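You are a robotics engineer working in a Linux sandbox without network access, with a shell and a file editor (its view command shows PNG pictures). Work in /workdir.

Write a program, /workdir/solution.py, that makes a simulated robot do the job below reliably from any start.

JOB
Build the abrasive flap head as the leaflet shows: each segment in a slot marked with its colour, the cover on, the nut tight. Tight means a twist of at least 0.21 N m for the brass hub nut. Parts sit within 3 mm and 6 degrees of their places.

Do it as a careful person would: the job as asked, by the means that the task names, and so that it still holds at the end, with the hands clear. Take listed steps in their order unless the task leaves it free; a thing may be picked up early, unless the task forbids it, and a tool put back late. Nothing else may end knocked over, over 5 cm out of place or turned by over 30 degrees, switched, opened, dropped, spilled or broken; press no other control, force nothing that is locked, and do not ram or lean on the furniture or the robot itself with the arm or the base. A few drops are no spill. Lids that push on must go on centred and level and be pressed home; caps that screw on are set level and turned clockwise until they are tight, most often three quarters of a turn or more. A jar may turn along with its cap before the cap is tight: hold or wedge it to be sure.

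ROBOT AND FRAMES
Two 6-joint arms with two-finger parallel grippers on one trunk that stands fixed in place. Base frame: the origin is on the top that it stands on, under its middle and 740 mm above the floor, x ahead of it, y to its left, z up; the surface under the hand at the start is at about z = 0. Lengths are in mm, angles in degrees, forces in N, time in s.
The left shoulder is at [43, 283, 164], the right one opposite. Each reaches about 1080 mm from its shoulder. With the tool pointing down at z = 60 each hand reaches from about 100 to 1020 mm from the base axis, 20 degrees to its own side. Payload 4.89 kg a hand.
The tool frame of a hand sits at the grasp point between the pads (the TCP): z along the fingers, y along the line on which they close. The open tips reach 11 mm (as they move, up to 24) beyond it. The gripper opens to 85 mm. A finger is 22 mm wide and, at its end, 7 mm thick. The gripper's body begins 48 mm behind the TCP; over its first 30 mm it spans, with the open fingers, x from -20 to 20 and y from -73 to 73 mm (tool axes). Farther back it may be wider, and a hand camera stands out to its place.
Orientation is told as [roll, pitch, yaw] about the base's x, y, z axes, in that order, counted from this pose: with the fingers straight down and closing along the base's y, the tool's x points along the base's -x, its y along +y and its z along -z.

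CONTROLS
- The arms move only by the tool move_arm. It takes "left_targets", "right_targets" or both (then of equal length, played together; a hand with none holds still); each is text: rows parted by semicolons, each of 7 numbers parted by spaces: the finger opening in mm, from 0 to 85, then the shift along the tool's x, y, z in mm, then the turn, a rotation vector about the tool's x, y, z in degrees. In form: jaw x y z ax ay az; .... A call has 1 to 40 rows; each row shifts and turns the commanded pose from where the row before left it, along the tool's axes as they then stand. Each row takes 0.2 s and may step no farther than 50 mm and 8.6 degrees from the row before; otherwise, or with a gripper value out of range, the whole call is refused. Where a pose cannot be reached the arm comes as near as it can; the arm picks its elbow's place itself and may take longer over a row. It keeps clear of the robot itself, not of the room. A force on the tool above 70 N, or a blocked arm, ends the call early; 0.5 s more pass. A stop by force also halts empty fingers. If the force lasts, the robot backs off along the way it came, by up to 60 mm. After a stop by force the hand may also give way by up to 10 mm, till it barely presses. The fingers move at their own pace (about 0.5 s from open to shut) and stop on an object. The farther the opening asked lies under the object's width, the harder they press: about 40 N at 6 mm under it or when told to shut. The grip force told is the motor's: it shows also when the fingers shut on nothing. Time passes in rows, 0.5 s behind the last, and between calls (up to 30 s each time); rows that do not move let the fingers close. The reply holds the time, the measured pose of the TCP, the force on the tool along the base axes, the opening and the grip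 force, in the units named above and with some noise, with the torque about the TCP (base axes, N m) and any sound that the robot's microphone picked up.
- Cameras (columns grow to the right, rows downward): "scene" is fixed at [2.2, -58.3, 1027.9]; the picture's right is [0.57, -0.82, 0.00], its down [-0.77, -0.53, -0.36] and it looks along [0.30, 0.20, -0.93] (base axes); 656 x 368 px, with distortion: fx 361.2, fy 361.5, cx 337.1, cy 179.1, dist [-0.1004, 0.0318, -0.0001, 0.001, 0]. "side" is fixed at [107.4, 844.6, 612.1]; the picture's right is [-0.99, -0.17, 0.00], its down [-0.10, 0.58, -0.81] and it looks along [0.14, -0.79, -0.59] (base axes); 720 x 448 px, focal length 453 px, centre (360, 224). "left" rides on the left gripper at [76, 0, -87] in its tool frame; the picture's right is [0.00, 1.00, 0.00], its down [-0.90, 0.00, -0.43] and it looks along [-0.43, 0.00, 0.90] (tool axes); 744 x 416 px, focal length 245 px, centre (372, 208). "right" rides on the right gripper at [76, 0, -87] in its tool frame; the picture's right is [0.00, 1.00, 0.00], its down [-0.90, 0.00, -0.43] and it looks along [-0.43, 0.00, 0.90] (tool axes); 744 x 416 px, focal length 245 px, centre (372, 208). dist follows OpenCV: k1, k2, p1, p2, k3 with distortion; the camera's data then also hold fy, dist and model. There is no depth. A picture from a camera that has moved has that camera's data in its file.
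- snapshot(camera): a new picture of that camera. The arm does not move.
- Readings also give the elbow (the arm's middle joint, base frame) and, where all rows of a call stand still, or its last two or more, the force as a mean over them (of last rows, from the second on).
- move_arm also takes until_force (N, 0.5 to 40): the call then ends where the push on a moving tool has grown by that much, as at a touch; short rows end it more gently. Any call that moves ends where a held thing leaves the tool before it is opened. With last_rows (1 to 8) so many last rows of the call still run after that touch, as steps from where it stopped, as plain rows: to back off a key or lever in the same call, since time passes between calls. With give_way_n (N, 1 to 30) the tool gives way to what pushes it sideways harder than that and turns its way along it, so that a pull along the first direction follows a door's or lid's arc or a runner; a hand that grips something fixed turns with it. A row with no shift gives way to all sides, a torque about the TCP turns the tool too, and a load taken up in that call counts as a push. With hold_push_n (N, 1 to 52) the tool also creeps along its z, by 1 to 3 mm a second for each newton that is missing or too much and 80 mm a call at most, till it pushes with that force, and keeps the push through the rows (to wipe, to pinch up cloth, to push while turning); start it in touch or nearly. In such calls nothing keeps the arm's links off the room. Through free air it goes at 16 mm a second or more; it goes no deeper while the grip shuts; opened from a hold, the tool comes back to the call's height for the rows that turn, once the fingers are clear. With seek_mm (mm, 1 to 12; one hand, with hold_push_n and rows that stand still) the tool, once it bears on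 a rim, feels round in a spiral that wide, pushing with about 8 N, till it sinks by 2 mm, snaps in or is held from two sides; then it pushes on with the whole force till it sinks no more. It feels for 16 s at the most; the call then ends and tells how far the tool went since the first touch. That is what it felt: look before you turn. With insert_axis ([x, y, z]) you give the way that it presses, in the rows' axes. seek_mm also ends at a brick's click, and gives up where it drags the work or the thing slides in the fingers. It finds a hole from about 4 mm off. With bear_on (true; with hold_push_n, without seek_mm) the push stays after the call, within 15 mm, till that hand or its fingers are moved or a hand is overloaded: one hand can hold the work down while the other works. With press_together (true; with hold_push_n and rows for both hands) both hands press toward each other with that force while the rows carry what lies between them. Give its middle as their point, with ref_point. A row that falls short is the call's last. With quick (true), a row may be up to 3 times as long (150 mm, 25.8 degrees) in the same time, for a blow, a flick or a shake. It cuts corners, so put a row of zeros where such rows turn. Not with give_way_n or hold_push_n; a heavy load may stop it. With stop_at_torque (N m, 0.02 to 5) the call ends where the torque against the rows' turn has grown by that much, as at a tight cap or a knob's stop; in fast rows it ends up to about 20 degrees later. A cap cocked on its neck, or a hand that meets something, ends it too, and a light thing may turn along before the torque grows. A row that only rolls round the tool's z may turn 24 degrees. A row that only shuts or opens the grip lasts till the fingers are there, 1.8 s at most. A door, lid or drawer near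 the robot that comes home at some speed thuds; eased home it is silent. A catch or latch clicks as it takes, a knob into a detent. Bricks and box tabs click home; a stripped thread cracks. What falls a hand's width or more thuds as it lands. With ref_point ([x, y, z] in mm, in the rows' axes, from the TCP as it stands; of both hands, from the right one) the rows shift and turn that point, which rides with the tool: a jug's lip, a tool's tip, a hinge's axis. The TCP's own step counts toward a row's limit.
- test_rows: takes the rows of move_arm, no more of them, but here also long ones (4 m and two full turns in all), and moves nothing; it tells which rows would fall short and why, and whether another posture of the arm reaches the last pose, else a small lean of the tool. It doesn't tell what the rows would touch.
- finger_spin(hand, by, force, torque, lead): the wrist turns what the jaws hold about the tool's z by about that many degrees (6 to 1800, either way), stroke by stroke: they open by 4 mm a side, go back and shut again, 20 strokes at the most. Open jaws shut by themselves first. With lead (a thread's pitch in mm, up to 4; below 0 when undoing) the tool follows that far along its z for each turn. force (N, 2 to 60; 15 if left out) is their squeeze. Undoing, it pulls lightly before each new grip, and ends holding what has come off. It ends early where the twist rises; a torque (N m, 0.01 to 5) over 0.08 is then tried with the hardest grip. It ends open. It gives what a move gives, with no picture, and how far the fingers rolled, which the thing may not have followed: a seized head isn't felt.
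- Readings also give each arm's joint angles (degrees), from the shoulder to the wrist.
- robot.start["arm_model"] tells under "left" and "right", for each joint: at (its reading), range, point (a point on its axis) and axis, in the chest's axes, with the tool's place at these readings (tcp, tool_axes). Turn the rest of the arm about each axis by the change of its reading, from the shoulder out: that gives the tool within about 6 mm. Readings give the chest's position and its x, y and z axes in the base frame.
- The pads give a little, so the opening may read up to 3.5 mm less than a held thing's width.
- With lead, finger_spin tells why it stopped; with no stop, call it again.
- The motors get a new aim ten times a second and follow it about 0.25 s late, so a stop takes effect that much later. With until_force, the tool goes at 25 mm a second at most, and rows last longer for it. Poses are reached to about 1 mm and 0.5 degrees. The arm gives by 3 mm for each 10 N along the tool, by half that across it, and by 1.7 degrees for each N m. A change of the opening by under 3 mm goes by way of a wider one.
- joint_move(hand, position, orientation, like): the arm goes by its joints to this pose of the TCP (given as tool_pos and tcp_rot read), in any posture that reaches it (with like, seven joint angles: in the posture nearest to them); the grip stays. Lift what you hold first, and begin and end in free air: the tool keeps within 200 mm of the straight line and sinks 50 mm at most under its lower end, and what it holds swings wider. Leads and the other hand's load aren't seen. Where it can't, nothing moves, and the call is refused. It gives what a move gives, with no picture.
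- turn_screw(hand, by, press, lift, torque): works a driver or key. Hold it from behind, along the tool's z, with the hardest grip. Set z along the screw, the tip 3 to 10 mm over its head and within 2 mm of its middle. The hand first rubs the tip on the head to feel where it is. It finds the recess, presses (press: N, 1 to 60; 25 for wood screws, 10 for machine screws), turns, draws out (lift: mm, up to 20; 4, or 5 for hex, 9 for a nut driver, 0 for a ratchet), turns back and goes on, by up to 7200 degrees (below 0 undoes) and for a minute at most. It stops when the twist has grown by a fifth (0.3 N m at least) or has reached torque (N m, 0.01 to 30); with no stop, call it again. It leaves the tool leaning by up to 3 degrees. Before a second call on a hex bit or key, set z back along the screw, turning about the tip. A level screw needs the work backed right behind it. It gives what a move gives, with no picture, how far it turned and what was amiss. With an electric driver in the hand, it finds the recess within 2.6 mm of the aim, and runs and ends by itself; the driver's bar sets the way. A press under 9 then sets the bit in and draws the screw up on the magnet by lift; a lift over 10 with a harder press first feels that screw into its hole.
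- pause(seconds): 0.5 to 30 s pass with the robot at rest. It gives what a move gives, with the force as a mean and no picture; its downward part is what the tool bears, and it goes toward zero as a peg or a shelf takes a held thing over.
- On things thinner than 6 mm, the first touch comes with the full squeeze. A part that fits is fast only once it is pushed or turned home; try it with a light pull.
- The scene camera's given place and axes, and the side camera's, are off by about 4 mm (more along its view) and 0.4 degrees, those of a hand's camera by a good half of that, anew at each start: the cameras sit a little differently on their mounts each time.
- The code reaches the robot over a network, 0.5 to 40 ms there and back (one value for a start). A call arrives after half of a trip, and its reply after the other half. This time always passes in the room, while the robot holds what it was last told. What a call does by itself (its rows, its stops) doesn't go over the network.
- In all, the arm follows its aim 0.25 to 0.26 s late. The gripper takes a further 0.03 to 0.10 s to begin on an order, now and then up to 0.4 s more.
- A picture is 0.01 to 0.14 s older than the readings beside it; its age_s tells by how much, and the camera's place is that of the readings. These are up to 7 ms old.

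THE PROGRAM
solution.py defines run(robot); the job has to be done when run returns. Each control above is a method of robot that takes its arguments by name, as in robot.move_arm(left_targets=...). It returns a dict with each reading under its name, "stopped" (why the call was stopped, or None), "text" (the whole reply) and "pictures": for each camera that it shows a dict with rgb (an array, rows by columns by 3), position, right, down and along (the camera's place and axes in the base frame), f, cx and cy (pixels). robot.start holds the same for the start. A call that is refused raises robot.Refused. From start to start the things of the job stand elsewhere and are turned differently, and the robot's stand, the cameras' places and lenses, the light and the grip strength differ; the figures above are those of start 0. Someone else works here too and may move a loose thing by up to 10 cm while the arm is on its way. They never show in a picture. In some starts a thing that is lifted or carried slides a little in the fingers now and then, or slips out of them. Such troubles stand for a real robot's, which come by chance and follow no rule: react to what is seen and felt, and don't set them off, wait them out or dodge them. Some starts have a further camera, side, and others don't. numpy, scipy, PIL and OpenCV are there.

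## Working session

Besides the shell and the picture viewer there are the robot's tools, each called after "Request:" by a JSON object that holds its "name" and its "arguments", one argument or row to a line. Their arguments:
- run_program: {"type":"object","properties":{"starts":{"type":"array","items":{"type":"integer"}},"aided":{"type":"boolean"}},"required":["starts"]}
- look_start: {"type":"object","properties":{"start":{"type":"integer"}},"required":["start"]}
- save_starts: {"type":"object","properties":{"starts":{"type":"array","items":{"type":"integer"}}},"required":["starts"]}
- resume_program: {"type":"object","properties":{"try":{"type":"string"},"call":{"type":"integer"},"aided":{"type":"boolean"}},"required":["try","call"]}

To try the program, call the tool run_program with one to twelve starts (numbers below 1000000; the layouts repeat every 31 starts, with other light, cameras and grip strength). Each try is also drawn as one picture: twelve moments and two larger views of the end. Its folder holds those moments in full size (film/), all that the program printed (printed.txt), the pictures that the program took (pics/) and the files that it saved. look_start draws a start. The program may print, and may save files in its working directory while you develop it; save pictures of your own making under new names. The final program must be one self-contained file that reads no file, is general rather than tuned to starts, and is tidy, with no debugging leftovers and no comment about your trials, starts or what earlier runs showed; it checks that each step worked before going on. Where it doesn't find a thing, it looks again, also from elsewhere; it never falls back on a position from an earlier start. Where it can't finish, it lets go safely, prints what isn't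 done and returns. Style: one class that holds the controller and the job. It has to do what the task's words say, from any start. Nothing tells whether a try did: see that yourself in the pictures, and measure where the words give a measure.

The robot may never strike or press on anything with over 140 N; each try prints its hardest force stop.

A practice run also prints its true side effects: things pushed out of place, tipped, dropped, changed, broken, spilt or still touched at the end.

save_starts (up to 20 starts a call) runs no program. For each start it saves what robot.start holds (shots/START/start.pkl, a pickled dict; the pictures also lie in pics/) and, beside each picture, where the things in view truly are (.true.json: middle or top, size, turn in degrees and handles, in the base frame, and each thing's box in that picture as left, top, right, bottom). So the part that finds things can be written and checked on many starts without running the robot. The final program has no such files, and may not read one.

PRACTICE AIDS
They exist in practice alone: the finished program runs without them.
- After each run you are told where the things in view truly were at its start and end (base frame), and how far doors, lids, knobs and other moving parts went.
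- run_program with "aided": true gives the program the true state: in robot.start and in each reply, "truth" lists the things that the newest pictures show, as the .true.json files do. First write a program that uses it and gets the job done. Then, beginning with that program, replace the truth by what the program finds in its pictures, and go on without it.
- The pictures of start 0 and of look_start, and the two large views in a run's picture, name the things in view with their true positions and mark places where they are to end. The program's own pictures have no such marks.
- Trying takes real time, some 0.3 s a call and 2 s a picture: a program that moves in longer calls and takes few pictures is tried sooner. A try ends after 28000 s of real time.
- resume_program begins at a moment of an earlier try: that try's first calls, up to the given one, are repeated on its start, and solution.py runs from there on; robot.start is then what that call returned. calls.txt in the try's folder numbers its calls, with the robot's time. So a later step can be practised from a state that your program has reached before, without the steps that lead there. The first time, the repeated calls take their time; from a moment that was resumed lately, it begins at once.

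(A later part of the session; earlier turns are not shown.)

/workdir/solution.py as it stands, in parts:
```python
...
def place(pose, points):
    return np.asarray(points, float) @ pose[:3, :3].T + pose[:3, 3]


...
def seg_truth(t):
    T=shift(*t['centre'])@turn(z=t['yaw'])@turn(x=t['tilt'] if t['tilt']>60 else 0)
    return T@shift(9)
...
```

```bash
cd /workdir && cat src/d_kin.py src/e_move.py
```

```text
    # ------------------------------------------------------------------ the arms' geometry

    def tool(self, hand):
        """The measured pose of a hand."""
        pose = shift(*self.reading[hand + "_tool_pos"])
        pose[:3, :3] = Rotation.from_euler("xyz", self.reading[hand + "_tcp_rot"], degrees=True).as_matrix()
        return pose @ TOOL_DOWN

    def opening(self, hand):
        return self.reading[hand + "_grip_width"]

    @staticmethod
    def park_pose(hand):
        return shift(380, -290 * SIDE[hand], 520) @ TOOL_DOWN

    def posture(self, hand, poses):
        """Inverse kinematics, elbow up: the joint angles and the links as capsules, for many poses."""
        side, base = SIDE[hand], self.arms[hand].base
        x, z = poses[:, :3, 0], poses[:, :3, 2]
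        wrist = poses[:, :3, 3] - TOOL_LENGTH * z
        east, north = (wrist - base).T[:2]
        pan = np.arctan2(north, east) - side * np.arcsin(np.minimum(WRIST_OFFSET / np.hypot(east, north), 1))
        out = np.column_stack([np.cos(pan), np.sin(pan), 0 * pan])
        across = side * np.cross(UP, out)
        link = -side * unit(np.cross(across, z))
        knee = wrist - WRIST_LINK * link
        far, high = dot(knee - base, out), knee[:, 2] - base[2]
        cosine = (far ** 2 + high ** 2 - UPPER_ARM ** 2 - FOREARM ** 2) / (2 * UPPER_ARM * FOREARM)
        bend = np.arccos(np.clip(cosine, -1, 1))
        lean = np.arctan2(far, high) - np.arctan2(FOREARM * np.sin(bend), UPPER_ARM + FOREARM * np.cos(bend))
        angles = [side * pan, lean, bend, lean + bend + np.arctan2(link[:, 2], dot(link, out)),
                  np.arccos(np.clip(dot(across, z), -1, 1)),
                  side * np.arctan2(dot(np.cross(x, link), z), -dot(link, x))]
        elbow = base + UPPER_ARM * (np.sin(lean)[:, None] * out + np.cos(lean)[:, None] * UP)
        foot = base + 0 * out
        links = [(foot - 150 * UP, foot - 140 * UP, 75), (foot - 100 * UP, foot + 20 * UP, 62),
                 (base + 38 * across, base + 158 * across, 60), (base + 138 * across, elbow + 138 * across, 54),
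                 (elbow + 27 * across, elbow + 147 * across, 68), (elbow + 7 * across, knee - 127 * across, 40),
                 (knee - 147 * across, knee - 7 * across, 44), (knee - 10 * link, wrist + 10 * link, 44),
                 (wrist - 20 * z, wrist + 125 * z, 41)]
        return Record(angles=np.degrees(np.column_stack(angles)), links=links, wrist_link=link)

    @staticmethod
    def gripper_spheres(jaw):
        """The gripper and its camera as spheres (x, y, z, radius) in the tool frame; the camera's come last."""
        tip, half = tip_reach(jaw), jaw / 2
        finger = [(x, half + 3.5, tip - z, 3.5) for x in (-7.5, 0, 7.5) for z in (3.5, 11, 20, 30)]
        finger += [(x, half + y, tip - 1, 1) for x in (-10, 10) for y in (1, 6)]
        finger += [(0, half + 7, tip - z, 7) for z in (13, 24, 35)]
        finger += [(x, half + 12, tip - 50, 11) for x in (-9, 9)]
        finger += [(0, half + 20, tip - 56, 12), (0, 52 + jaw / 10, -68 - jaw / 10, 13)]
        finger += [(0, 12, -78, 21), (0, 35, -78, 21), (-42, 6, -95, 16), (-42, 6, -107, 16)]
        finger = np.array(finger, float)
        return np.vstack([finger, finger * [1, -1, 1, 1], [(55, 0, -112, 12), (81, 0, -99, 18)]])

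    def robot_capsules(self, hand, pose):
        """An arm with its hand as capsules, for one pose."""
        capsules = [(a[0], b[0], radius) for a, b, radius in self.posture(hand, pose[None]).links]
        half = self.opening(hand) / 2
        parts = [((0, -50, -75), (0, 50, -75), 23), ((-42, 0, -100), (81, 0, -100), 20)]
        parts += [((0, s * (half + 14), -50), (0, s * (half + 4), 8), 14) for s in (-1, 1)]
        return capsules + [(place(pose, a), place(pose, b), radius) for a, b, radius in parts]

    @staticmethod
    def mast_capsules():
        return [(np.array([0.0, 0, 0]), np.array([0.0, 0, 22]), 54), (np.array([10.0, 0, 60]), np.array([-190.0, 0, 860]), 18)]

    def solids(self, without=()):
        """What stands on the table, as (distance function, pose, sizes ...)."""
        found = [(box_distance, shift(-26, 0, 94), (99, 28, 10))]  # the plate on the mast
        if self.leaflet is not None:
            board = self.leaflet @ turn(y=LEAFLET_LEAN) @ shift(46, 0, LEAFLET_HEIGHT / 2)
            found.append((box_distance, board, (50, LEAFLET_WIDTH / 2 + 8, LEAFLET_HEIGHT / 2 + 8)))
        for block in self.blocks:
            found.append((box_distance, block.pose, (block.length / 2, 35, 12)))
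            found.append((box_distance, block.pose, (block.length / 2 - 8, 29, 20)))
        if self.hub is not None and "hub" not in without:
            found += [(cylinder_distance, self.hub, *size) for size in ((55, PLATE_TOP), (31, HUB_TOP), (4, STUD_TOP))]
            found += [(box_distance, self.hub @ pose, HALF_FLAP) for slot, pose in self.seated.items()
                      if slot not in without]
        for part in self.loose:
            if any(part is other for other in without):
                continue
            if part.kind == "cover":
                found += [(cylinder_distance, part.pose, 31, 5), (cylinder_distance, part.pose, 15, COVER_HEIGHT)]
            elif part.kind == "nut":
                found.append((cylinder_distance, part.pose, 18, NUT_HEIGHT))
            elif part.measured:
                found.append((box_distance, part.pose @ shift(-9), HALF_FLAP + (9, 0, 0)))
            else:
                found.append((cylinder_distance, shift(*part.pose[:2, 3]), 36, 45))
        return found

    def clearance(self, hand, poses, jaw=None, load=None, without=(), other=None):
        """For each pose, the room that the arm has to the robot (negative where it cannot reach), and to all else.

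        The other arm counts as parked, unless its pose is given.
        """
        arm, poses = self.arms[hand], np.reshape(poses, (-1, 4, 4))
        posture = self.posture(hand, poses)
        spheres = np.vstack([self.gripper_spheres(self.opening(hand) if jaw is None else jaw),
                             arm.load if load is None else load])
        points = [np.einsum("nij,kj->nki", poses[:, :3, :3], spheres[:, :3]) + poses[:, None, :3, 3]]
        radii = [spheres[:, 3]]
        for (a, b, radius), count in zip(posture.links[:1:-1], (6, 5, 5, 10, 4, 9, 4)):
            points.append(np.linspace(a, b, count, axis=1))
            radii.append(np.full(count, radius))
        wrist_end = sum(len(r) for r in radii[:4])
        points, radii = np.concatenate(points, axis=1), np.concatenate(radii)

        def room(function, *shape, count=None):
            return (function(points[:, :count], *shape) - radii[:count]).min(1)

        other = self.park_pose(OTHER[hand]) if other is None else other
        robot = [room(capsule_distance, *capsule) - 26 for capsule in self.robot_capsules(OTHER[hand], other)]
        robot += [room(capsule_distance, *capsule) - 12 for capsule in self.mast_capsules()]
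        robot += [room(capsule_distance, a[:, None], b[:, None], radius, count=wrist_end) - 32
                  for a, b, radius in posture.links[:4]]
        slack = np.minimum(posture.angles - arm.limits[:, 0], arm.limits[:, 1] - posture.angles) - (3, 3, 10, 3, 0, 3)
        slack[:, 4] = 68 - np.abs(posture.angles[:, 4] - 90)
        robot.append(3 * slack.min(1))
        things = [room(*solid, count=wrist_end + 10) for solid in self.solids(without)]
        things.append((points[:, :wrist_end, 2] - radii[:wrist_end] + np.where(radii[:wrist_end] < 8, 10, -6)).min(1))
        return np.min(robot, axis=0), np.min(things, axis=0)

    def lowest(self, hand, pose, jaw=None):
        """The height of the lowest point of the hand and its load."""
        spheres = np.vstack([self.gripper_spheres(self.opening(hand) if jaw is None else jaw), self.arms[hand].load])
        return float((place(pose, spheres[:, :3])[:, 2] - spheres[:, 3]).min())

    def aloft(self, hand, pose):
        """The pose, raised as far as is needed to pass over the things on the table."""
        return raised(pose, max(0.0, TRAVEL_HEIGHT - self.lowest(hand, pose, 20)))

    def sweep(self, hand, a, b):
        """Poses on the straight line from a (left out) to b, with the wrist turning the way that its range allows."""
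        rolls = self.posture(hand, np.array([a, b])).angles[:, 5]
        t = np.linspace(0, 1, 241)[:, None]
        poses = np.tile(np.eye(4), (len(t), 1, 1))
        poses[:, :3, 3] = (1 - t) * a[:3, 3] + t * b[:3, 3]
        z = poses[:, :3, 2] = unit((1 - t) * a[:3, 2] + t * b[:3, 2])
        link = self.posture(hand, poses).wrist_link
        roll = SIDE[hand] * np.radians((1 - t) * rolls[0] + t * rolls[1])
        poses[:, :3, 0] = -np.cos(roll) * link - np.sin(roll) * np.cross(z, link)
        poses[:, :3, 1] = np.cross(z, poses[:, :3, 0])
        cosines = (np.einsum("nij,nij->n", poses[1:, :3, :3], poses[:-1, :3, :3]) - 1) / 2
        rows = np.maximum(np.degrees(np.arccos(np.clip(cosines, -1, 1))) / 7, distance(a, b) / len(cosines) / 42).cumsum()
        count = max(1, int(np.ceil(rows[-1])))
        return list(poses[1 + np.searchsorted(rows, rows[-1] * np.arange(1, count) / count)]) + [b]

    def route(self, hand, goal, margin):
        """The shortest free way to the goal through a few way points, or None."""
        start, other = self.arms[hand].aim, self.arms[OTHER[hand]].aim
        nodes = [start, goal]
        for end in (start, goal):
            upright = shift(*end[:3, 3]) @ turn(z=heading(end @ TOOL_DOWN)) @ TOOL_DOWN
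            inward = shift(*100 * unit(np.array([300.0, 0.0]) - end[:2, 3]))
            nodes += [raised(end, 90), raised(end, 220), inward @ end, raised(inward @ upright, 60)]
            nodes += [shift(*np.subtract(via, end[:3, 3])) @ upright for via in ((300, 0, 180), (330, end[1, 3], 330))]
        nodes += [shift(300, y, z) @ turn(z=40 * SIDE[hand]) @ TOOL_DOWN for y in (-130, 130) for z in (180, 380)]
        rooms = np.array(self.clearance(hand, nodes, other=other))
        needed = np.array([[margin], [margin + 14.0]]) + 0 * rooms
        needed[:, :2] = np.minimum(needed[:, :2], rooms[:, :2] - 1)
        usable = (rooms >= needed).all(0)
        rolls = self.posture(hand, np.array(nodes)).angles[:, 5]
        costs = np.array([[distance(a, b) for a in nodes] for b in nodes])
        costs = (np.hypot(costs, 5 * (rolls - rolls[:, None])) + 60) * np.outer(usable, usable)
        legs = {}
        while True:
            before = dijkstra(costs, indices=0, return_predecessors=True)[1]
            if before[1] < 0:
                return None
            chain = [1]
            while chain[0] != 0:
                chain.insert(0, before[chain[0]])
            for i, j in zip(chain, chain[1:]):
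                if (i, j) not in legs:
                    leg = self.sweep(hand, nodes[i], nodes[j])
                    dense = leg + [(a + b) / 2 for a, b in zip([nodes[i]] + leg, leg)]
                    if (np.min(self.clearance(hand, dense, other=other), axis=1) < needed[:, [i, j]].min(1)).any():
                        costs[i, j] = costs[j, i] = 0
                        break
                    legs[i, j] = leg
            else:
                return [pose for step in zip(chain, chain[1:]) for pose in legs[step] + legs[step][-1:]]

    # ------------------------------------------------------------------ moving

    def rows(self, hand, path):
        """A path as the argument of move_arm or test_rows."""
        arm = self.arms[hand]
        rows = [(arm.jaw, *relative(a, b)[:3, 3], *turn_between(a, b)) for a, b in zip([arm.aim] + path, path)]
        return {hand + "_targets": "; ".join(" ".join(f"{value:.3f}" for value in row) for row in rows)}

    def follow(self, hand, path, **options):
        """Moves through the poses, one a row. Tells whether the hand got to the end."""
        arm = self.arms[hand]
        for first in range(0, len(path), 40):
            piece = path[first:first + 40]
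            self.reading = self.robot.move_arm(**self.rows(hand, piece), **options)
            if self.reading["stopped"] or "out of reach" in self.reading["text"]:
                tool = self.tool(hand)
                line = [pose for a, b in zip([arm.aim] + piece, piece) for pose in straight(a, b, 0.25, 0.25)]
                nearest = min(line, key=lambda pose: np.abs((pose - tool) * (60, 60, 60, 1)).sum())
                arm.aim = nearest if "row's line" in self.reading["text"] else tool
                return False
            arm.aim = piece[-1]
        tool = self.tool(hand)
        if distance(tool, arm.aim) > 12 or np.linalg.norm(turn_between(tool, arm.aim)) > 4:
            arm.aim = tool
            return False
        return True

    def glide(self, hand, goal, step=25.0, **options):
        """Moves in a straight line."""
        return self.follow(hand, straight(self.arms[hand].aim, goal, step), **options)

    def touches(self, hand, goal, force, step=4.0):
        """Moves gently toward the goal. Tells whether something stopped the hand on its way."""
        return not self.glide(hand, goal, step, until_force=force)

    def rest(self, hand, rows=2):
        self.follow(hand, [self.arms[hand].aim] * rows)

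    def set_jaw(self, hand, jaw):
        self.arms[hand].jaw = float(np.clip(jaw, 0, 85))
        self.rest(hand)

    def rise(self, hand):
        aim = self.arms[hand].aim
        goal = self.aloft(hand, aim)
        if distance(aim, goal) > 1:
            self.glide(hand, goal)

    def travel(self, hand, goal, jaw=None):
        """Takes the hand to a pose in free air, clear of everything. Tells whether it arrived."""
        arm = self.arms[hand]
        for margin in (0, 12, 30):
            path = self.route(hand, goal, margin)
            if path is None:
                return False
            path = [pose for a, b in zip([arm.aim] + path, path) for pose in straight(a, b, 49, 8.5)]
            if jaw is not None:
                arm.jaw = jaw
            if self.follow(hand, path + path[-1:]):
                return True
        return False

    def park(self, hand):
        if distance(self.arms[hand].aim, self.park_pose(hand)) > 5:
            self.rise(hand)
            self.travel(hand, self.park_pose(hand), None if len(self.arms[hand].load) else 85.0)

    def reach(self, hand, goal, jaw=None):
        """Parks the other arm, then takes this hand over the things on the table and down to the goal."""
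        self.park(OTHER[hand])
        self.rise(hand)
        above = self.aloft(hand, goal)
        if not self.travel(hand, above, jaw):
            return False
        return distance(above, goal) < 0.1 or self.follow(hand, straight(above, goal, 20) + [goal])
```

```bash
cd /workdir && cat dev/collect.py dev/vis0.py dev/cal.py mont.py
```

```text
import pickle, time
def seg_truth(t):
    T=shift(*t['centre'])@turn(z=t['yaw'])@turn(x=t['tilt'] if t['tilt']>60 else 0)
    return T@shift(9)
def run(robot):
    b=FlapHeadBuilder(robot); log=[]
    def sync(truth):
        b.loose=[];b.blocks=[]
        for t in truth:
            n=t['name'];T=shift(*t['centre'][:2])@turn(z=t['yaw'])
            if 'leaflet' in n: b.leaflet=T@turn(z=90)@shift(-96)
            elif 'slotted' in n: b.hub=T@turn(z=30)
            elif 'block' in n: b.blocks.append(Record(pose=T,length=t['size'][0]))
            elif 'segment' in n: b.loose.append(Record(kind='red',pose=seg_truth(t),measured=True,t=t))
            elif 'cover' in n or 'hub nut' in n: b.loose.append(Record(kind=n.split()[-1],pose=T,measured=True,t=t))
    def snap(h,tag):
        r=robot.snapshot(camera=h); log.append(dict(tag=tag,hand=h,pic=r['pictures'][h],reading={k:v for k,v in b.reading.items() if k not in('pictures','truth','arm_model')},truth=r['truth'])); sync(r['truth'])
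    sync(robot.start['truth'])
    try:
        for h in SIDE: b.park(h); snap(h,'park')
        for h,s in SIDE.items():
            print(h,b.reach(h,shift(170,-130*s,380)@turn(z=180-60*s)@TOOL_DOWN if 0 else shift(200,-110*s,380)@turn(y=20)@TOOL_DOWN)); snap(h,'survey')
            for k,yaw in enumerate((-70,5,80,155)):
                for off in (30,0,60,-30):
                    T=shift(*b.hub[:2,3],125+30*(k%2))@turn(z=yaw*s)@shift(off,25*(-1)**k)@TOOL_DOWN
                    if np.min(b.clearance(h,T))>8: print('cal',b.reach(h,T)); snap(h,'cal'); break
        odd=[p for p in b.loose if p.kind=='red' and (p.t['tilt'] or p.t['centre'][2]!=20)]
        rest=[p for p in b.loose if p.kind=='red' and not any(p is o for o in odd)][:3]+[p for p in b.loose if p.kind!='red']
        for i,p in enumerate(sorted(odd+rest,key=lambda p:p.pose[1,3])):
            c=p.pose[:3,3];opts=[]
            for h in SIDE:
                for yaw in range(-180,180,30):
                    Ts=[shift(*c[:2],120)@turn(z=yaw)@shift(20,y)@TOOL_DOWN for y in(-60,60)]
                    opts.append((min(np.min(b.clearance(h,Ts,85)),20)-abs(yaw)/100+(h==('left' if c[1]>0 else 'right')),h,Ts))
            sc,h,Ts=max(opts,key=lambda o:o[0]);print(p.t['name'],p.t['centre'],sc,h)
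            if sc<3: continue
            for T in Ts:
                if b.reach(h,T,85.): snap(h,('look',i,p.t))
            if p.kind!='red' or p.t['tilt']<60:
                T=shift(*c[:2],c[2]+(58 if p.kind=='red' else 70))@turn(z=p.t['yaw'] if p.kind=='red' else 30*SIDE[h])@TOOL_DOWN
                if np.min(b.clearance(h,[T,raised(T,50)],40))>3 and b.reach(h,T,34. if p.kind=='red' else 55.): snap(h,('pre',i,p.t))
            else:
                bead=place(p.pose,[BEAD_X,0,0])
                for side in(0,180):
                    for pitch,dist,elev in((35,70,55),(30,80,68),(15,92,80)):
                        R=turn(z=p.t['yaw']+side)@turn(y=-pitch)@TOOL_DOWN
                        eye=bead+place(turn(z=p.t['yaw']+side)@turn(y=elev),[-dist,0,0])
                        T=shift(*(eye-place(R,b.arms[h].mount[:3,3])))@R
                        if np.min(b.clearance(h,[T,raised(T,40),raised(T,90)],85))>4 and b.lowest(h,T,85)>3 and b.reach(h,T,85.): snap(h,('bead',i,p.t,side,elev))
    finally:
        pickle.dump(dict(start={k:v for k,v in robot.start.items()},log=log),open('log.pkl','wb'))
    print(' '*1500)
import pickle,cv2,numpy as np
from scipy.optimize import least_squares
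from scipy.ndimage import gaussian_filter1d
exec(open('dev/base0.py').read())
np.set_printoptions(precision=2,suppress=True,linewidth=200)
def cam(pic,d=np.zeros(6)):
    A=np.array([pic['right'],pic['down'],pic['along']]); u,_,vt=np.linalg.svd(A);A=u@vt
    return np.array(pic['position'])+A.T@d[:3], Rot.from_rotvec(d[3:],degrees=True).as_matrix().T@A
def proj(pic,c,P):
    q=(P-c[0])@c[1].T
    return q[:,:2]/q[:,2:]*pic['f']+[pic['cx']-.5,pic['cy']-.5]
def chans(rgb):
    f=rgb.astype('f4'); r,g,b=f[...,0],f[...,1],f[...,2]
    return [r-(g+b)/2,g-(r+b)/2,b-r,(r+g+b)/3]
def edge(im,uv,n,rad,signed=True):
    t=np.arange(-rad-2,rad+2.01,.25)
    xy=(uv[:,None]+t[None,:,None]*n[:,None]).astype('f4')
    pr=cv2.remap(im,xy[...,0],xy[...,1],cv2.INTER_CUBIC)
    g=-gaussian_filter1d(pr,3,axis=1,order=1,mode='nearest')*4
    if not signed: g=abs(g)
    k=np.argmax(g[:,8:-8],1)+8; i=np.arange(len(k))
    a,b,c=g[i,k-1],g[i,k],g[i,k+1]
    ok=(b>=a)&(b>=c)
    return t[k]+.25*np.clip((a-c)/(2*(a-2*b+c)-1e-9),-1,1), b*ok
def occl(C,P,R=32,H=49):
    s=np.linspace(0,1,12)[None,:,None]
    Q=P[:,None]+(C-P)[:,None]*((H-P[:,2])/(C[2]-P[:,2]))[:,None,None]*s
    return (np.hypot(Q[...,0],Q[...,1])<R).any(1)
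def rz(a): return Rot.from_euler('z',a,degrees=True).as_matrix()
def marks(g):
    r0,r1,w,z=g; P=[];N=[];K=[]
    for k in range(9):
        l=[(34+19*t,s*w,0,s) for t in(.15,.32,.5,.68,.85) for s in(-1,1)]+[(r1,y*w,1,0) for y in(-.3,.3)]+[(r0,y*w,-1,0) for y in(-.3,.3)]
        l=np.array(l);R=rz(40*k)
        P+=list(np.c_[l[:,:2],np.full(len(l),z)]@R.T);N+=list(np.c_[l[:,2:],np.zeros(len(l))]@R.T);K+=[k%3]*len(l)
    return np.array(P),np.array(N),np.array(K)
def measure(pic,d,hub,g,rad):
    c=cam(pic,d);P,N,K=marks(g);R=rz(hub[2]);o=np.array([*hub[:2],0])
    vis=~occl(R.T@(c[0]-o),P,32)
    W=P@R.T+o;N=N@R.T;T=np.cross([0,0,1],N)
    uv=proj(pic,c,W);t=proj(pic,c,W+T)-uv;n=np.c_[t[:,1],-t[:,0]];n/=np.linalg.norm(n,axis=1)[:,None]
    n*=np.sign(((proj(pic,c,W+N)-uv)*n).sum(1))[:,None]
    ch=chans(pic['rgb']);off=np.zeros(len(P));st=off.copy()
    for k in range(3): off[K==k],st[K==k]=edge(ch[k],uv[K==k],n[K==k],rad)
    ok=vis&(st>5)&(uv[:,1]>4)
    return np.where(ok)[0],(uv+n*off[:,None])[ok],n[ok]
MA=np.array([[0,1,0],[-.9026,0,-.4305],[-.4305,0,.9026]])
def attach(r,c):
    pic=r['pictures'][c];p=np.array(r[c+'_tool_pos']);R=rpy(r[c+'_tcp_rot'])
    pic['position']=p+R@[75.8,0,-87.5]; pic['right'],pic['down'],pic['along']=MA@R.T
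    return pic
exec(open('dev/vis0.py').read())
L=[(c,r,0) for n,c,r in pickle.load(open('runs/005_start5/log.pkl','rb')) if c=='left']+[(c,r,1) for n,c,r in pickle.load(open('runs/005_start5/log.pkl','rb')) if c=='right']
del L[6]
for c,r,j in L: attach(r,c)
x=np.r_[np.zeros(12),215,-40,-68,215,-39,-68,34,53,3.7,8,np.zeros(len(L))]
un=lambda x,c,j:(x[:6] if c=='left' else x[6:12],x[12+3*j:15+3*j],x[18:22])
for rad in(4,3,2,1.5,1.5):
    M=[measure(r['pictures'][c],*un(x,c,j),rad) for c,r,j in L]
    def res(x,sp=False):
        o=[]
        for v,((c,r,j),(i,uv,n)) in enumerate(zip(L,M)):
            d,hub,g=un(x,c,j);pic=r['pictures'][c]
            W=marks(g)[0][i]@rz(hub[2]).T+[*hub[:2],0]
            o.append(((proj(pic,cam(pic,d),W)-uv)*n).sum(1)-x[22+v])
        return o if sp else np.concatenate(o+[x[:12]*np.tile([.1,.1,.1,1,1,1],2)])
    s=least_squares(res,x,loss='soft_l1',f_scale=.2);x=s.x
print(x[:6],x[6:12],x[12:18],x[18:22],x[22:]);print([(len(r),round(1.48*np.median(abs(r)),2)) for r in res(x,True)])
print(np.sqrt(np.diag(np.linalg.inv(s.jac.T@s.jac)))[:22]*.15)
pickle.dump(x,open('dev/x5.pkl','wb'))
def fitgeo(model,g,views,sgn,thr=15):
    g=np.r_[g,0.]
    for rad in(3,2,1.5):
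        M=[]
        for v in views:
            c,r,j=L[v];d,hub,_=un(x,c,j);pic=r['pictures'][c];cc=cam(pic,d)
            P,N=model(g);R=rz(hub[2]);W=P@R.T+[*hub[:2],0];N=N@R.T;T=np.cross([0,0,1],N)
            uv=proj(pic,cc,W);t=proj(pic,cc,W+T)-uv;n=np.c_[t[:,1],-t[:,0]];n/=np.linalg.norm(n,axis=1)[:,None]
            n*=np.sign(((proj(pic,cc,W+N)-uv)*n).sum(1))[:,None]
            off,st=edge(sgn*chans(pic['rgb'])[3],uv,n,rad);ok=(st>thr)&(uv[:,1]>5)
            M.append((pic,cc,R,hub,np.where(ok)[0],(uv+n*off[:,None])[ok],n[ok]))
        f=lambda g:np.concatenate([((proj(pic,cc,model(g)[0][i]@R.T+[*hub[:2],0])-uv)*n).sum(1) for pic,cc,R,hub,i,uv,n in M])
        s=least_squares(f,g,loss='cauchy',f_scale=.3);g=s.x
    print(g,len(s.fun),1.48*np.median(abs(s.fun)))
def holes(g):
    P=[];N=[]
    for k in range(9):
        a=np.radians(np.arange(60,301,30));n=np.c_[np.cos(a),np.sin(a),0*a]
        P+=list((n*g[1]+[g[0],0,g[2]])@rz(40*k+g[3]).T);N+=list(n@rz(40*k).T)
    return np.array(P),np.array(N)
def slots(g):
    P=[];N=[]
    for k in range(9):
        for s in(-1,1): P+=[rz(40*k)@[28.5,s*g[0],50]];N+=[rz(40*k)@[0,s,0]]
    return np.array(P),np.array(N)
def circ(g):
    a=np.radians(np.arange(0,360,5)+2.5);n=np.c_[np.cos(a),np.sin(a),0*a]
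    return n*g[0]+[0,0,g[1]],n
for vs in(range(7),range(7,15)):
    fitgeo(holes,[23,3.7,50],vs,-1);fitgeo(slots,[2],vs,-1);fitgeo(circ,[31,50],vs,1);fitgeo(circ,[55,10],vs,1)
import cv2,sys,numpy as np
# mont.py out cols scale [crop x0,y0,x1,y1|-] [rot] files...
out,cols,sc,crop,rot=sys.argv[1:6]; cols=int(cols); sc=float(sc)
ims=[]
for f in sys.argv[6:]:
    i=cv2.imread(f)
    if crop!='-':
        a=[int(x) for x in crop.split(',')]; i=i[a[1]:a[3],a[0]:a[2]]
    if rot=='r': i=i[::-1,::-1].copy()
    i=cv2.resize(i,None,fx=sc,fy=sc,interpolation=cv2.INTER_CUBIC if sc>1 else cv2.INTER_AREA)
    cv2.putText(i,f.split('/')[-1][:-4],(3,14),0,0.5,(0,255,255),1)
    ims.append(i)
H=max(i.shape[0] for i in ims);W=max(i.shape[1] for i in ims)
ims=[cv2.copyMakeBorder(i,0,H-i.shape[0],0,W-i.shape[1],0) for i in ims]
while len(ims)%cols: ims.append(ims[0]*0)
cv2.imwrite(out,np.vstack([np.hstack(ims[k:k+cols]) for k in range(0,len(ims),cols)]))
```

```bash
cd /workdir && cat > dev/lib.py <<'EOF'
import pickle,glob,cv2,numpy as np,sys,os,time
sys.path.insert(0,'/workdir')
np.set_printoptions(precision=2,suppress=True,linewidth=200)
def logs(pat='runs/*/log.pkl',first=9):
    return [f for f in sorted(glob.glob(pat)) if int(f.split('/')[1][:3])>=first]
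def grid(ims,cols,out,labels=None):
    ims=[np.ascontiguousarray(i if i.ndim==3 else np.dstack([i]*3)).astype('u1') for i in ims]
    if labels:
        for i,l in zip(ims,labels): cv2.putText(i,str(l),(3,13),0,0.45,(255,255,0),1)
    H=max(i.shape[0] for i in ims);W=max(i.shape[1] for i in ims)
    ims=[cv2.copyMakeBorder(i,0,H-i.shape[0],0,W-i.shape[1],0) for i in ims]
    while len(ims)%cols: ims.append(ims[0]*0)
    cv2.imwrite(out,np.vstack([np.hstack(ims[k:k+cols]) for k in range(0,len(ims),cols)])[...,::-1])
def crop(rgb,c,hw,hh,s):
    M=np.array([[s,0,(hw-c[0])*s],[0,s,(hh-c[1])*s]],float)
    return cv2.warpAffine(rgb,M,(int(2*hw*s),int(2*hh*s)),flags=cv2.INTER_CUBIC)
def pproj(pic,P):
    q=(np.array(P,float)-pic['position'])@np.array([pic['right'],pic['down'],pic['along']]).T
    return q[...,:2]/q[...,2:]*pic['f']+[pic['cx']-.5,pic['cy']-.5]
EOF
cat > /tmp/a.py <<'EOF'
exec(open('dev/lib.py').read())
from solution import *
ims=[];lb=[]
for f in logs():
    L=pickle.load(open(f,'rb'))['log']
    print(f,len(L),[e['tag'] if isinstance(e['tag'],str) else e['tag'][0] for e in L])
    for e in L:
        if e['tag'][0]=='bead':
            t=e['tag'][2];T=seg_truth(t);print(t)
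            uv=pproj(e['pic'],place(T,[-25,0,0]))
            ims.append(crop(e['pic']['rgb'],uv,85,45,2.6));lb.append((f[5:16],e['tag'][1],t['tilt'],e['tag'][3:]))
grid(ims,4,'v/a.png',lb)
EOF
python3 /tmp/a.py | uniq
```

```text
runs/009_start28/log.pkl 37 ['park', 'park', 'survey', 'cal', 'cal', 'cal', 'cal', 'survey', 'cal', 'cal', 'cal', 'cal', 'look', 'look', 'pre', 'look', 'look', 'pre', 'look', 'look', 'pre', 'look', 'look', 'bead', 'bead', 'bead', 'bead', 'look', 'look', 'pre', 'look', 'look', 'pre', 'look', 'look', 'bead', 'bead']
{'name': 'coarse abrasive segment', 'centre': [262.0, 99.0, 10.0], 'size': [50.0, 12.0, 39.0], 'yaw': 69.0, 'tilt': 96, 'foot_top_z': [-3.0, 24.0]}
{'name': 'fine abrasive segment', 'centre': [304.0, 344.0, 6.0], 'size': [50.0, 12.0, 39.0], 'yaw': 124.0, 'tilt': 90, 'foot_top_z': [0.0, 12.0]}
runs/009_start6/log.pkl 29 ['park', 'park', 'survey', 'cal', 'cal', 'cal', 'cal', 'survey', 'cal', 'cal', 'cal', 'cal', 'look', 'look', 'bead', 'look', 'look', 'pre', 'look', 'look', 'pre', 'look', 'look', 'pre', 'look', 'look', 'pre', 'look', 'look']
{'name': 'fine abrasive segment', 'centre': [316.0, -312.0, 6.0], 'size': [50.0, 12.0, 39.0], 'yaw': -100.0, 'tilt': 90, 'foot_top_z': [0.0, 12.0]}
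```

View /workdir/v/a.png

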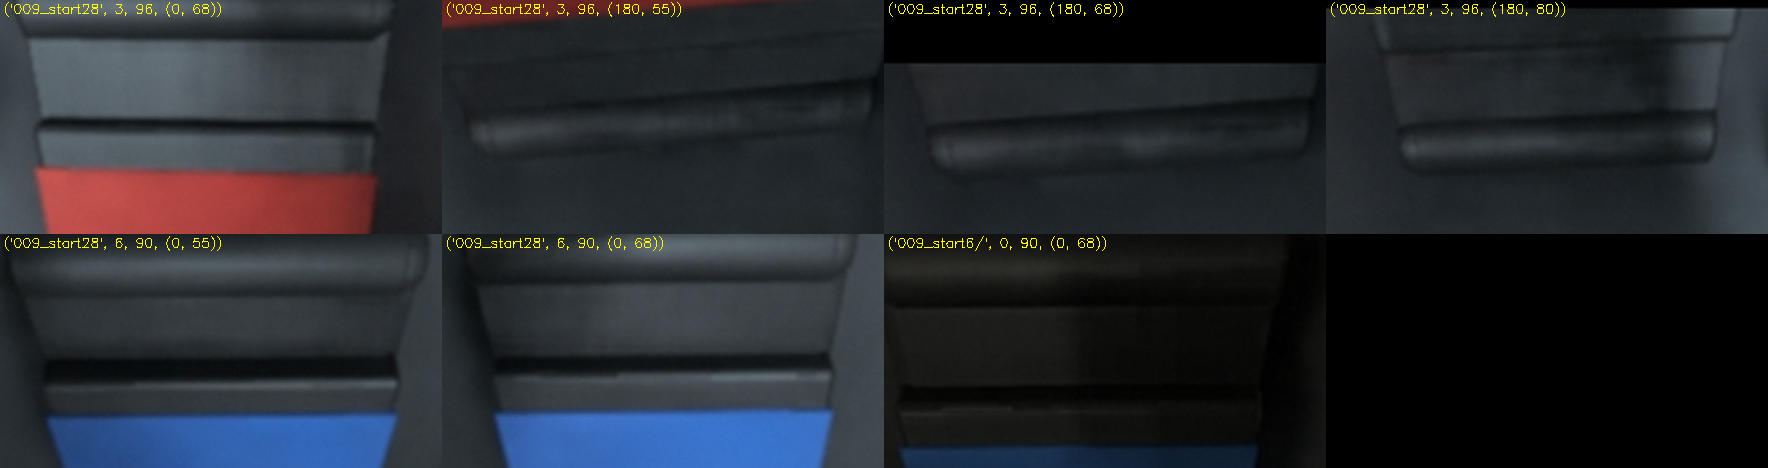

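```bash
cd /workdir && cat > /tmp/a.py <<'EOF'
exec(open('dev/lib.py').read())
from solution import *
ims=[];lb=[]
for f in logs():
    L=pickle.load(open(f,'rb'))['log']
    for e in L:
        if e['tag'][0] in('bead','pre') and 'segm' in e['tag'][2]['name']:
            t=e['tag'][2];T=seg_truth(t)
            uv=pproj(e['pic'],place(T,[-12,0,8 if e['tag'][0]=='pre' else 0]))
            k=1 if e['tag'][0]=='bead' else .6
            c=crop(e['pic']['rgb'],uv,85*k,95*k,2.2/k).astype('f4')
            c=255*(c/np.percentile(c,99.5)).clip(0,1)**.6
            ims.append(c);lb.append((f[14:16],e['tag'][1],t['tilt'],e['tag'][3:]))
grid(ims,5,'v/a.png',lb)
EOF
python3 /tmp/a.py | uniq
```

```text
(no output)
```

View /workdir/v/a.png

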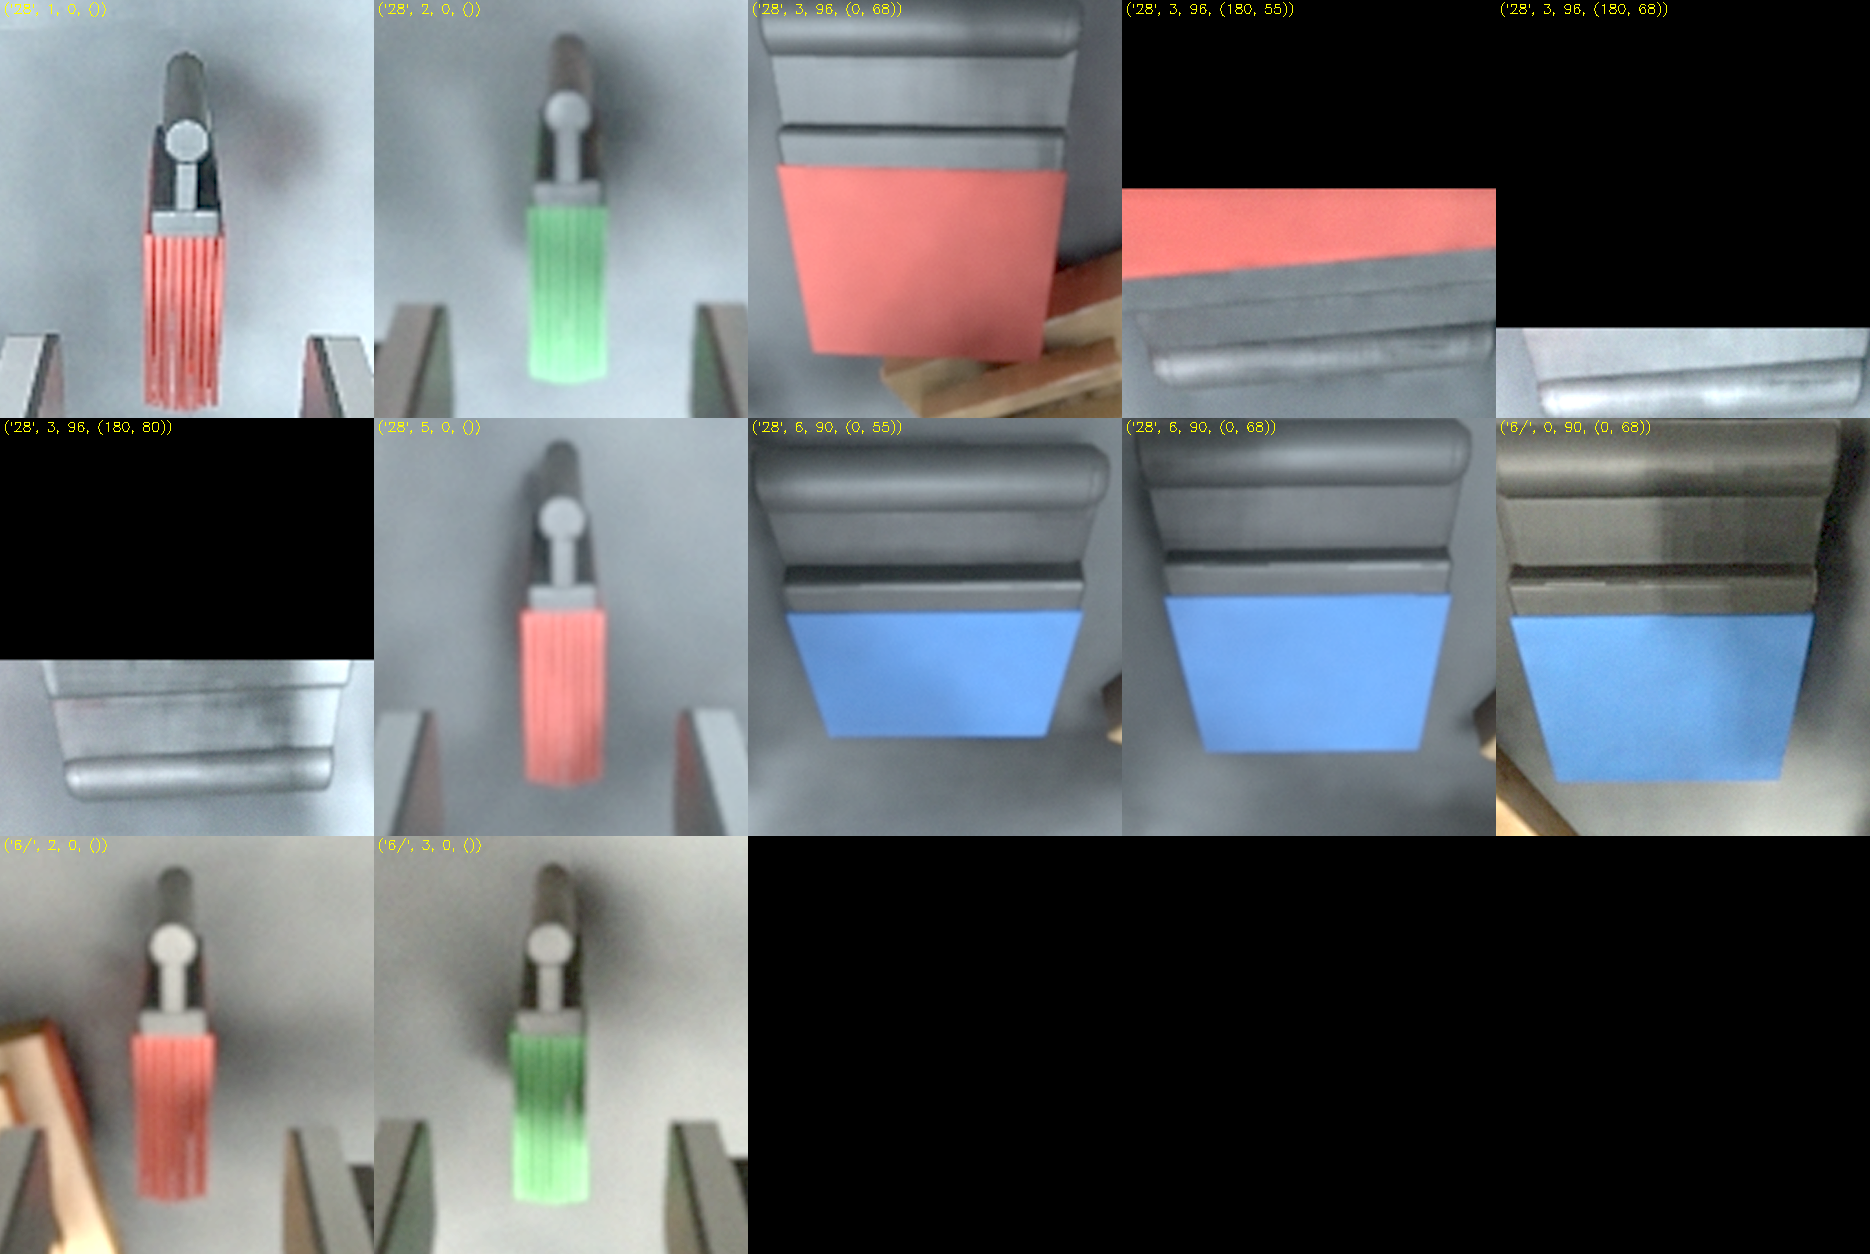

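```bash
cd /workdir && ls runs; cat dev/base0.py; for d in runs/007* runs/008*; do echo == $d; tail -n 14 $d/calls.txt | cut -c1-220; tail -n 30 $d/printed.txt | cut -c1-330; done
```

```text
003_start5
004_start0
005_start5
006_start5
007_start5
008_start0
009_start28
009_start6
import numpy as np, pickle, time, os
from scipy.spatial.transform import Rotation as Rot
R0=np.diag([-1.,1,-1])
def rpy(r): return Rot.from_euler('xyz',r,degrees=True).as_matrix()@R0
def torpy(R): return Rot.from_matrix(R@R0.T).as_euler('xyz',degrees=True)
class B:
    def __init__(s,robot):
        s.r=robot; s.last=robot.start; s.jaw={'left':85,'right':85}; s.log=[]
        s.cmd={h:s.pose(h) for h in s.jaw}
    def pose(s,h): return np.array(s.last[h+'_tool_pos']),rpy(s.last[h+'_tcp_rot'])
    def rows(s,h,wps,step=45,ang=8,jaw=None):
        p,R=s.cmd[h]; out=[]
        if jaw is not None: s.jaw[h]=jaw
        for (q,Q) in wps:
            q=np.array(q,float)
            rv=Rot.from_matrix(R.T@Q).as_rotvec(degrees=True)
            n=max(1,int(np.ceil(np.linalg.norm(q-p)/step)),int(np.ceil(np.linalg.norm(rv)/ang)))
            for i in range(n):
                d=R.T@(q-p)/n
                out.append([s.jaw[h],*d,*(rv/n)])
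                R=R@Rot.from_rotvec(rv/n,degrees=True).as_matrix()
            p=q
        s.cmd[h]=(p,R)
        return out
    def send(s,h,rows,**k):
        for i in range(0,len(rows),40):
            t=';'.join(' '.join('%.3f'%v for v in r) for r in rows[i:i+40])
            s.last=s.r.move_arm(**{h+'_targets':t},**k)
            if s.last['stopped']: break
        return s.last
    def go(s,h,p,R,step=45,ang=8,jaw=None,**k):
        if len(np.shape(R))==1: R=rpy(R)
        r=s.send(h,s.rows(h,[(p,R)],step,ang,jaw),**k)
        print('go',h,np.round(p,1),np.round(torpy(R),1),'->',r[h+'_tool_pos'],r[h+'_tcp_rot'],'F',r[h+'_ft_force'],'w',r[h+'_grip_width'],'t',r['t'],list(r['pictures']))
        return r
    def snap(s,c,name):
        r=s.r.snapshot(camera=c); s.last={**s.last,**r}
        s.log.append((name,c,s.last))
        return r
    def look(s,h,target,dist,yaw,elev,name):
        # camera looks at target, heading yaw, elevation elev below horizontal
        R=rpy([0,-(64.5-elev),yaw])
        al=R@np.array([-.43,0,.9026])
        p=np.array(target)-al*dist-R@np.array([76,0,-87.])
        s.go(h,p,R); return s.snap(h,name)
    def save(s): pickle.dump(s.log,open('log.pkl','wb'))
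    def still(s,h,n=2,jaw=None,**k):
        if jaw is not None: s.jaw[h]=jaw
        return s.send(h,[[s.jaw[h],0,0,0,0,0,0]]*n,**k)
    def extra(s):
        return {k:v for k,v in s.last.items() if not k.startswith(('left_','right_','chest')) and k not in('truth','pictures','text','taken') and 'joints allow' not in k and not k.startswith('stopped in')}
    def show(s,h,tag=''):
        r=s.last; print(tag,r[h+'_tool_pos'],r[h+'_tcp_rot'],'F',r[h+'_ft_force'],'T',r[h+'_wrist_torque'],'w',r[h+'_grip_width'],r[h+'_gripper_force'],s.extra())
    def quiet(s,h,p,R,n=2,**k):
        if len(np.shape(R))==1: R=rpy(R)
        return s.send(h,s.rows(h,[(p,R)],**k)+[[s.jaw[h],0,0,0,0,0,0]]*n)
== runs/007_start5
62 126.3 s snapshot
63 175.1 s finger_spin
64 175.1 s snapshot
65 224.1 s finger_spin
66 224.1 s snapshot
67 275.4 s finger_spin
68 275.4 s snapshot
69 325.9 s finger_spin
70 325.9 s snapshot
71 396.3 s finger_spin
72 396.3 s snapshot
73 397.5 s move_arm
74 398.8 s move_arm
75 398.8 s snapshot
go right [ 550 -450  380] [0. 0. 0.] -> [550.1, -450.5, 381.0] [0.0, -0.4, 0.1] F [0.4, 0.1, -0.1] w 84.9 t 1.4 []
grip [428.1, 204.4, 37.2] [0.1, 0.0, -115.2] F [0.3, 0.7, -0.2] T [0.03, -0.02, -0.02] w 12.2 22.9 {'stopped': None, 't': 16.1}
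go right [ 330 -200  330] [ 0.  0. 90.] -> [329.9, -200.3, 328.4] [-0.1, 0.1, 90.1] F [0.3, 0.2, 0.0] w 84.9 t 20.6 []
go right [321.   96.1 235.8] [  0.  -44.5  90. ] -> [320.5, 94.4, 234.3] [0.3, -44.3, 90.0] F [-0.6, 0.5, 0.4] w 84.9 t 26.6 []
go right [321.  111.3 214.2] [  0.  -64.5  90. ] -> [321.4, 111.3, 214.5] [0.3, -64.2, 89.5] F [-0.3, -0.7, 0.6] w 84.9 t 27.8 []
go right [ 330 -200  330] [ 0.  0. 90.] -> [330.9, -199.2, 331.2] [-0.1, -0.5, 89.8] F [-0.4, 0.1, -0.6] w 84.9 t 32.1 []
go right [ 500 -450  380] [0. 0. 0.] -> [500.8, -450.4, 379.7] [0.2, -0.1, -0.4] F [0.4, 0.2, 0.7] w 84.9 t 35.0 []
grip [401.5, -208.6, 29.4] [0.0, -0.1, 0.3] F [-0.1, 0.6, 0.7] T [-0.01, -0.03, 0.0] w 25.0 33.0 {'stopped': None, 't': 58.0}
hub [257.43  47.58 -69.33] 84 [257.0, 48.0, 40.0] -99.0
down [257.6, 47.0, 108.4] [0.1, -0.1, 0.3] F [-0.3, 0.0, 0.1] T [-0.01, 0.02, 0.01] w 25.0 33.0 {'stopped': "stopped in row 5 (left hand): the force on the tool changed by as much as was asked; the commanded pose now lies on the row's line, as far along as the tool got", 't': 64.8}
{'name': 'hub cover', 'centre': [258.0, 47.0, 58.0], 'size': [58.0, 58.0, 16.0], 'yaw': 164.0, 'tilt': 0, 'foot_top_z': [50.0, 66.0]}
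grip [342.7, 262.1, 25.6] [-0.2, 0.1, -0.2] F [1.2, 0.3, 0.3] T [0.02, 0.04, 0.01] w 31.5 26.0 {'stopped': None, 't': 77.6}
hub [257.25  47.51 -69.32] 88 [257.0, 48.0, 40.0] -99.0
down [257.3, 46.5, 98.9] [0.0, 0.0, -0.1] F [-0.2, 0.3, -0.1] T [0.05, -0.01, -0.02] w 31.5 32.7 {'stopped': "stopped in row 16 (left hand): the force on the tool changed by as much as was asked; the commanded pose now lies on the row's line, as far along as the tool got", 't': 86.0}
{'name': 'brass hub nut', 'centre': [257.0, 47.0, 83.0], 'size': [32.0, 32.0, 18.0], 'yaw': -133.0, 'tilt': 0, 'foot_top_z': [73.0, 92.0]}
spin [257.3, 47.3, 96.5] [-0.1, 0.3, 180.0] F [0.4, -0.2, -0.2] T [-0.03, 0.01, 0.01] w 47.2 0.0 {'stopped': None, 't': 126.3, 'fingers rolled': 720.0, 'strokes': 5}
{'name': 'brass hub nut', 'centre': [257.0, 47.0, 80.0], 'size': [32.0, 32.0, 18.0], 'yaw': -135.0, 'tilt': 0, 'foot_top_z': [71.0, 89.0]} {'name': 'slotted hub', 'centre': [257.0, 47.0, 40.0], 'size': [110.0, 110.0, 80.0], 'yaw': -113.0, 'tilt': 0, 'foot_top_z': [0.0, 80.0]}
spin [257.8, 47.7, 93.8] [0.1, -0.3, 179.3] F [0.3, 0.6, 0.9] T [-0.01, -0.01, 0.01] w 47.2 0.1 {'stopped': None, 't': 175.1, 'fingers rolled': 720.0, 'strokes': 5}
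{'name': 'brass hub nut', 'centre': [257.0, 48.0, 78.0], 'size': [32.0, 32.0, 18.0], 'yaw': -135.0, 'tilt': 0, 'foot_top_z': [69.0, 87.0]} {'name': 'slotted hub', 'centre': [257.0, 48.0, 40.0], 'size': [110.0, 110.0, 80.0], 'yaw': -159.0, 'tilt': 0, 'foot_top_z': [0.0, 80.0]}
spin [259.0, 47.4, 92.5] [-0.2, 0.3, 179.0] F [0.4, 0.1, -0.4] T [-0.01, -0.01, 0.0] w 47.2 0.1 {'stopped': None, 't': 224.1, 'fingers rolled': 720.0, 'strokes': 5}
{'name': 'brass hub nut', 'centre': [257.0, 48.0, 75.0], 'size': [32.0, 32.0, 18.0], 'yaw': -135.0, 'tilt': 0, 'foot_top_z': [66.0, 84.0]} {'name': 'slotted hub', 'centre': [257.0, 48.0, 40.0], 'size': [110.0, 110.0, 80.0], 'yaw': 166.0, 'tilt': 0, 'foot_top_z': [0.0, 80.0]}
spin [257.7, 48.3, 89.2] [0.0, 0.1, 178.7] F [-1.1, -0.8, -0.1] T [0.0, 0.0, -0.02] w 47.2 0.0 {'stopped': None, 't': 275.4, 'fingers rolled': 720.0, 'strokes': 5}
{'name': 'brass hub nut', 'centre': [255.0, 48.0, 75.0], 'size': [32.0, 32.0, 18.0], 'yaw': -104.0, 'tilt': 0, 'foot_top_z': [66.0, 84.0]} {'name': 'slotted hub', 'centre': [255.0, 48.0, 40.0], 'size': [110.0, 110.0, 80.0], 'yaw': -49.0, 'tilt': 0, 'foot_top_z': [0.0, 80.0]}
spin [256.0, 49.1, 85.3] [0.0, -0.6, 178.1] F [-0.9, 0.2, 0.2] T [0.0, 0.02, 0.02] w 47.2 0.0 {'stopped': None, 't': 325.9, 'fingers rolled': 720.0, 'strokes': 5}
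{'name': 'brass hub nut', 'centre': [254.0, 49.0, 75.0], 'size': [32.0, 32.0, 18.0], 'yaw': -74.0, 'tilt': 0, 'foot_top_z': [66.0, 84.0]} {'name': 'slotted hub', 'centre': [254.0, 49.0, 40.0], 'size': [110.0, 110.0, 80.0], 'yaw': -17.0, 'tilt': 0, 'foot_top_z': [0.0, 80.0]}
spin [257.6, 52.6, 87.4] [-0.3, -0.9, -102.7] F [0.4, 0.3, 0.3] T [0.02, 0.0, -0.04] w 47.2 0.1 {'stopped': None, 't': 396.3, 'fingers rolled': 641.0, 'strokes': 8}
{'name': 'brass hub nut', 'centre': [257.0, 52.0, 75.0], 'size': [32.0, 32.0, 18.0], 'yaw': -58.0, 'tilt': 0, 'foot_top_z': [66.0, 84.0]} {'name': 'slotted hub', 'centre': [257.0, 52.0, 40.0], 'size': [110.0, 110.0, 80.0], 'yaw': -1.0, 'tilt': 0, 'foot_top_z': [0.0, 80.0]}
== runs/008_start0
656 37.5 s test_rows
657 37.5 s test_rows
658 37.5 s test_rows
659 37.6 s test_rows
660 37.6 s test_rows
661 37.6 s test_rows
662 37.7 s test_rows
663 37.7 s test_rows
664 37.8 s test_rows
665 37.8 s test_rows
666 37.8 s test_rows
667 37.9 s test_rows
668 40.6 s move_arm
669 40.6 s snapshot
{'stopped': None, 'text': "right hand would fall short: row 22, 23, 24, 25, 26, 27, 28, 29, 30, 31, 32 (row 22: the arm would meet the robot's body; short by 7.0 mm and 0.0 degrees; no clear posture reaches the last pose from here)", 'right hand would fall short': "row 22, 23, 24, 25, 26, 27, 28, 29, 30, 31, 32 (row 22: the arm 
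{'stopped': None, 'text': 'right hand would fall short: row 27, 28, 29, 30, 31, 32 (row 27: the arm would meet the other arm; short by 7.0 mm and 0.0 degrees; no clear posture reaches the last pose from here; it does with the tool turned by [13.0, 27.0, 0.0] degrees about the base axes)', 'right hand would fall short': 'row 27, 
{'stopped': None, 'text': "right hand would fall short: row 21, 22, 23, 24, 25, 26, 27, 28, 29, 30, 31, 32, 33 (row 21: the arm would meet the robot's body; short by 9.0 mm and 0.0 degrees; no clear posture reaches the last pose from here; it does with the tool turned by [-29.0, 8.0, -1.0] degrees about the base axes)", 'right h
{'stopped': None, 'text': "left hand would fall short: row 22, 23, 24, 25, 26, 27, 28, 29, 30, 31, 32, 33 (row 22: the arm would meet the robot's body; short by 5.0 mm and 0.0 degrees; no clear posture reaches the last pose from here)", 'left hand would fall short': "row 22, 23, 24, 25, 26, 27, 28, 29, 30, 31, 32, 33 (row 22: th
{'stopped': None, 'text': 'left hand would fall short: row 14, 15, 16, 17, 18, 19, 20, 21, 22, 23, 24, 25, 26, 27, 28, 29, 30, 31, 32, 33 (row 14: the arm would meet the other arm; short by 3.0 mm and 0.0 degrees; no clear posture reaches the last pose from here)', 'left hand would fall short': 'row 14, 15, 16, 17, 18, 19, 20, 2
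{'stopped': None, 'text': "left hand would fall short: row 22, 23, 24, 25, 26, 27, 28, 29, 30, 31, 32 (row 22: the arm would meet the robot's body; short by 4.0 mm and 0.0 degrees; no clear posture reaches the last pose from here; it does with the tool turned by [-7.0, 29.0, 0.0] degrees about the base axes)", 'left hand would f
```

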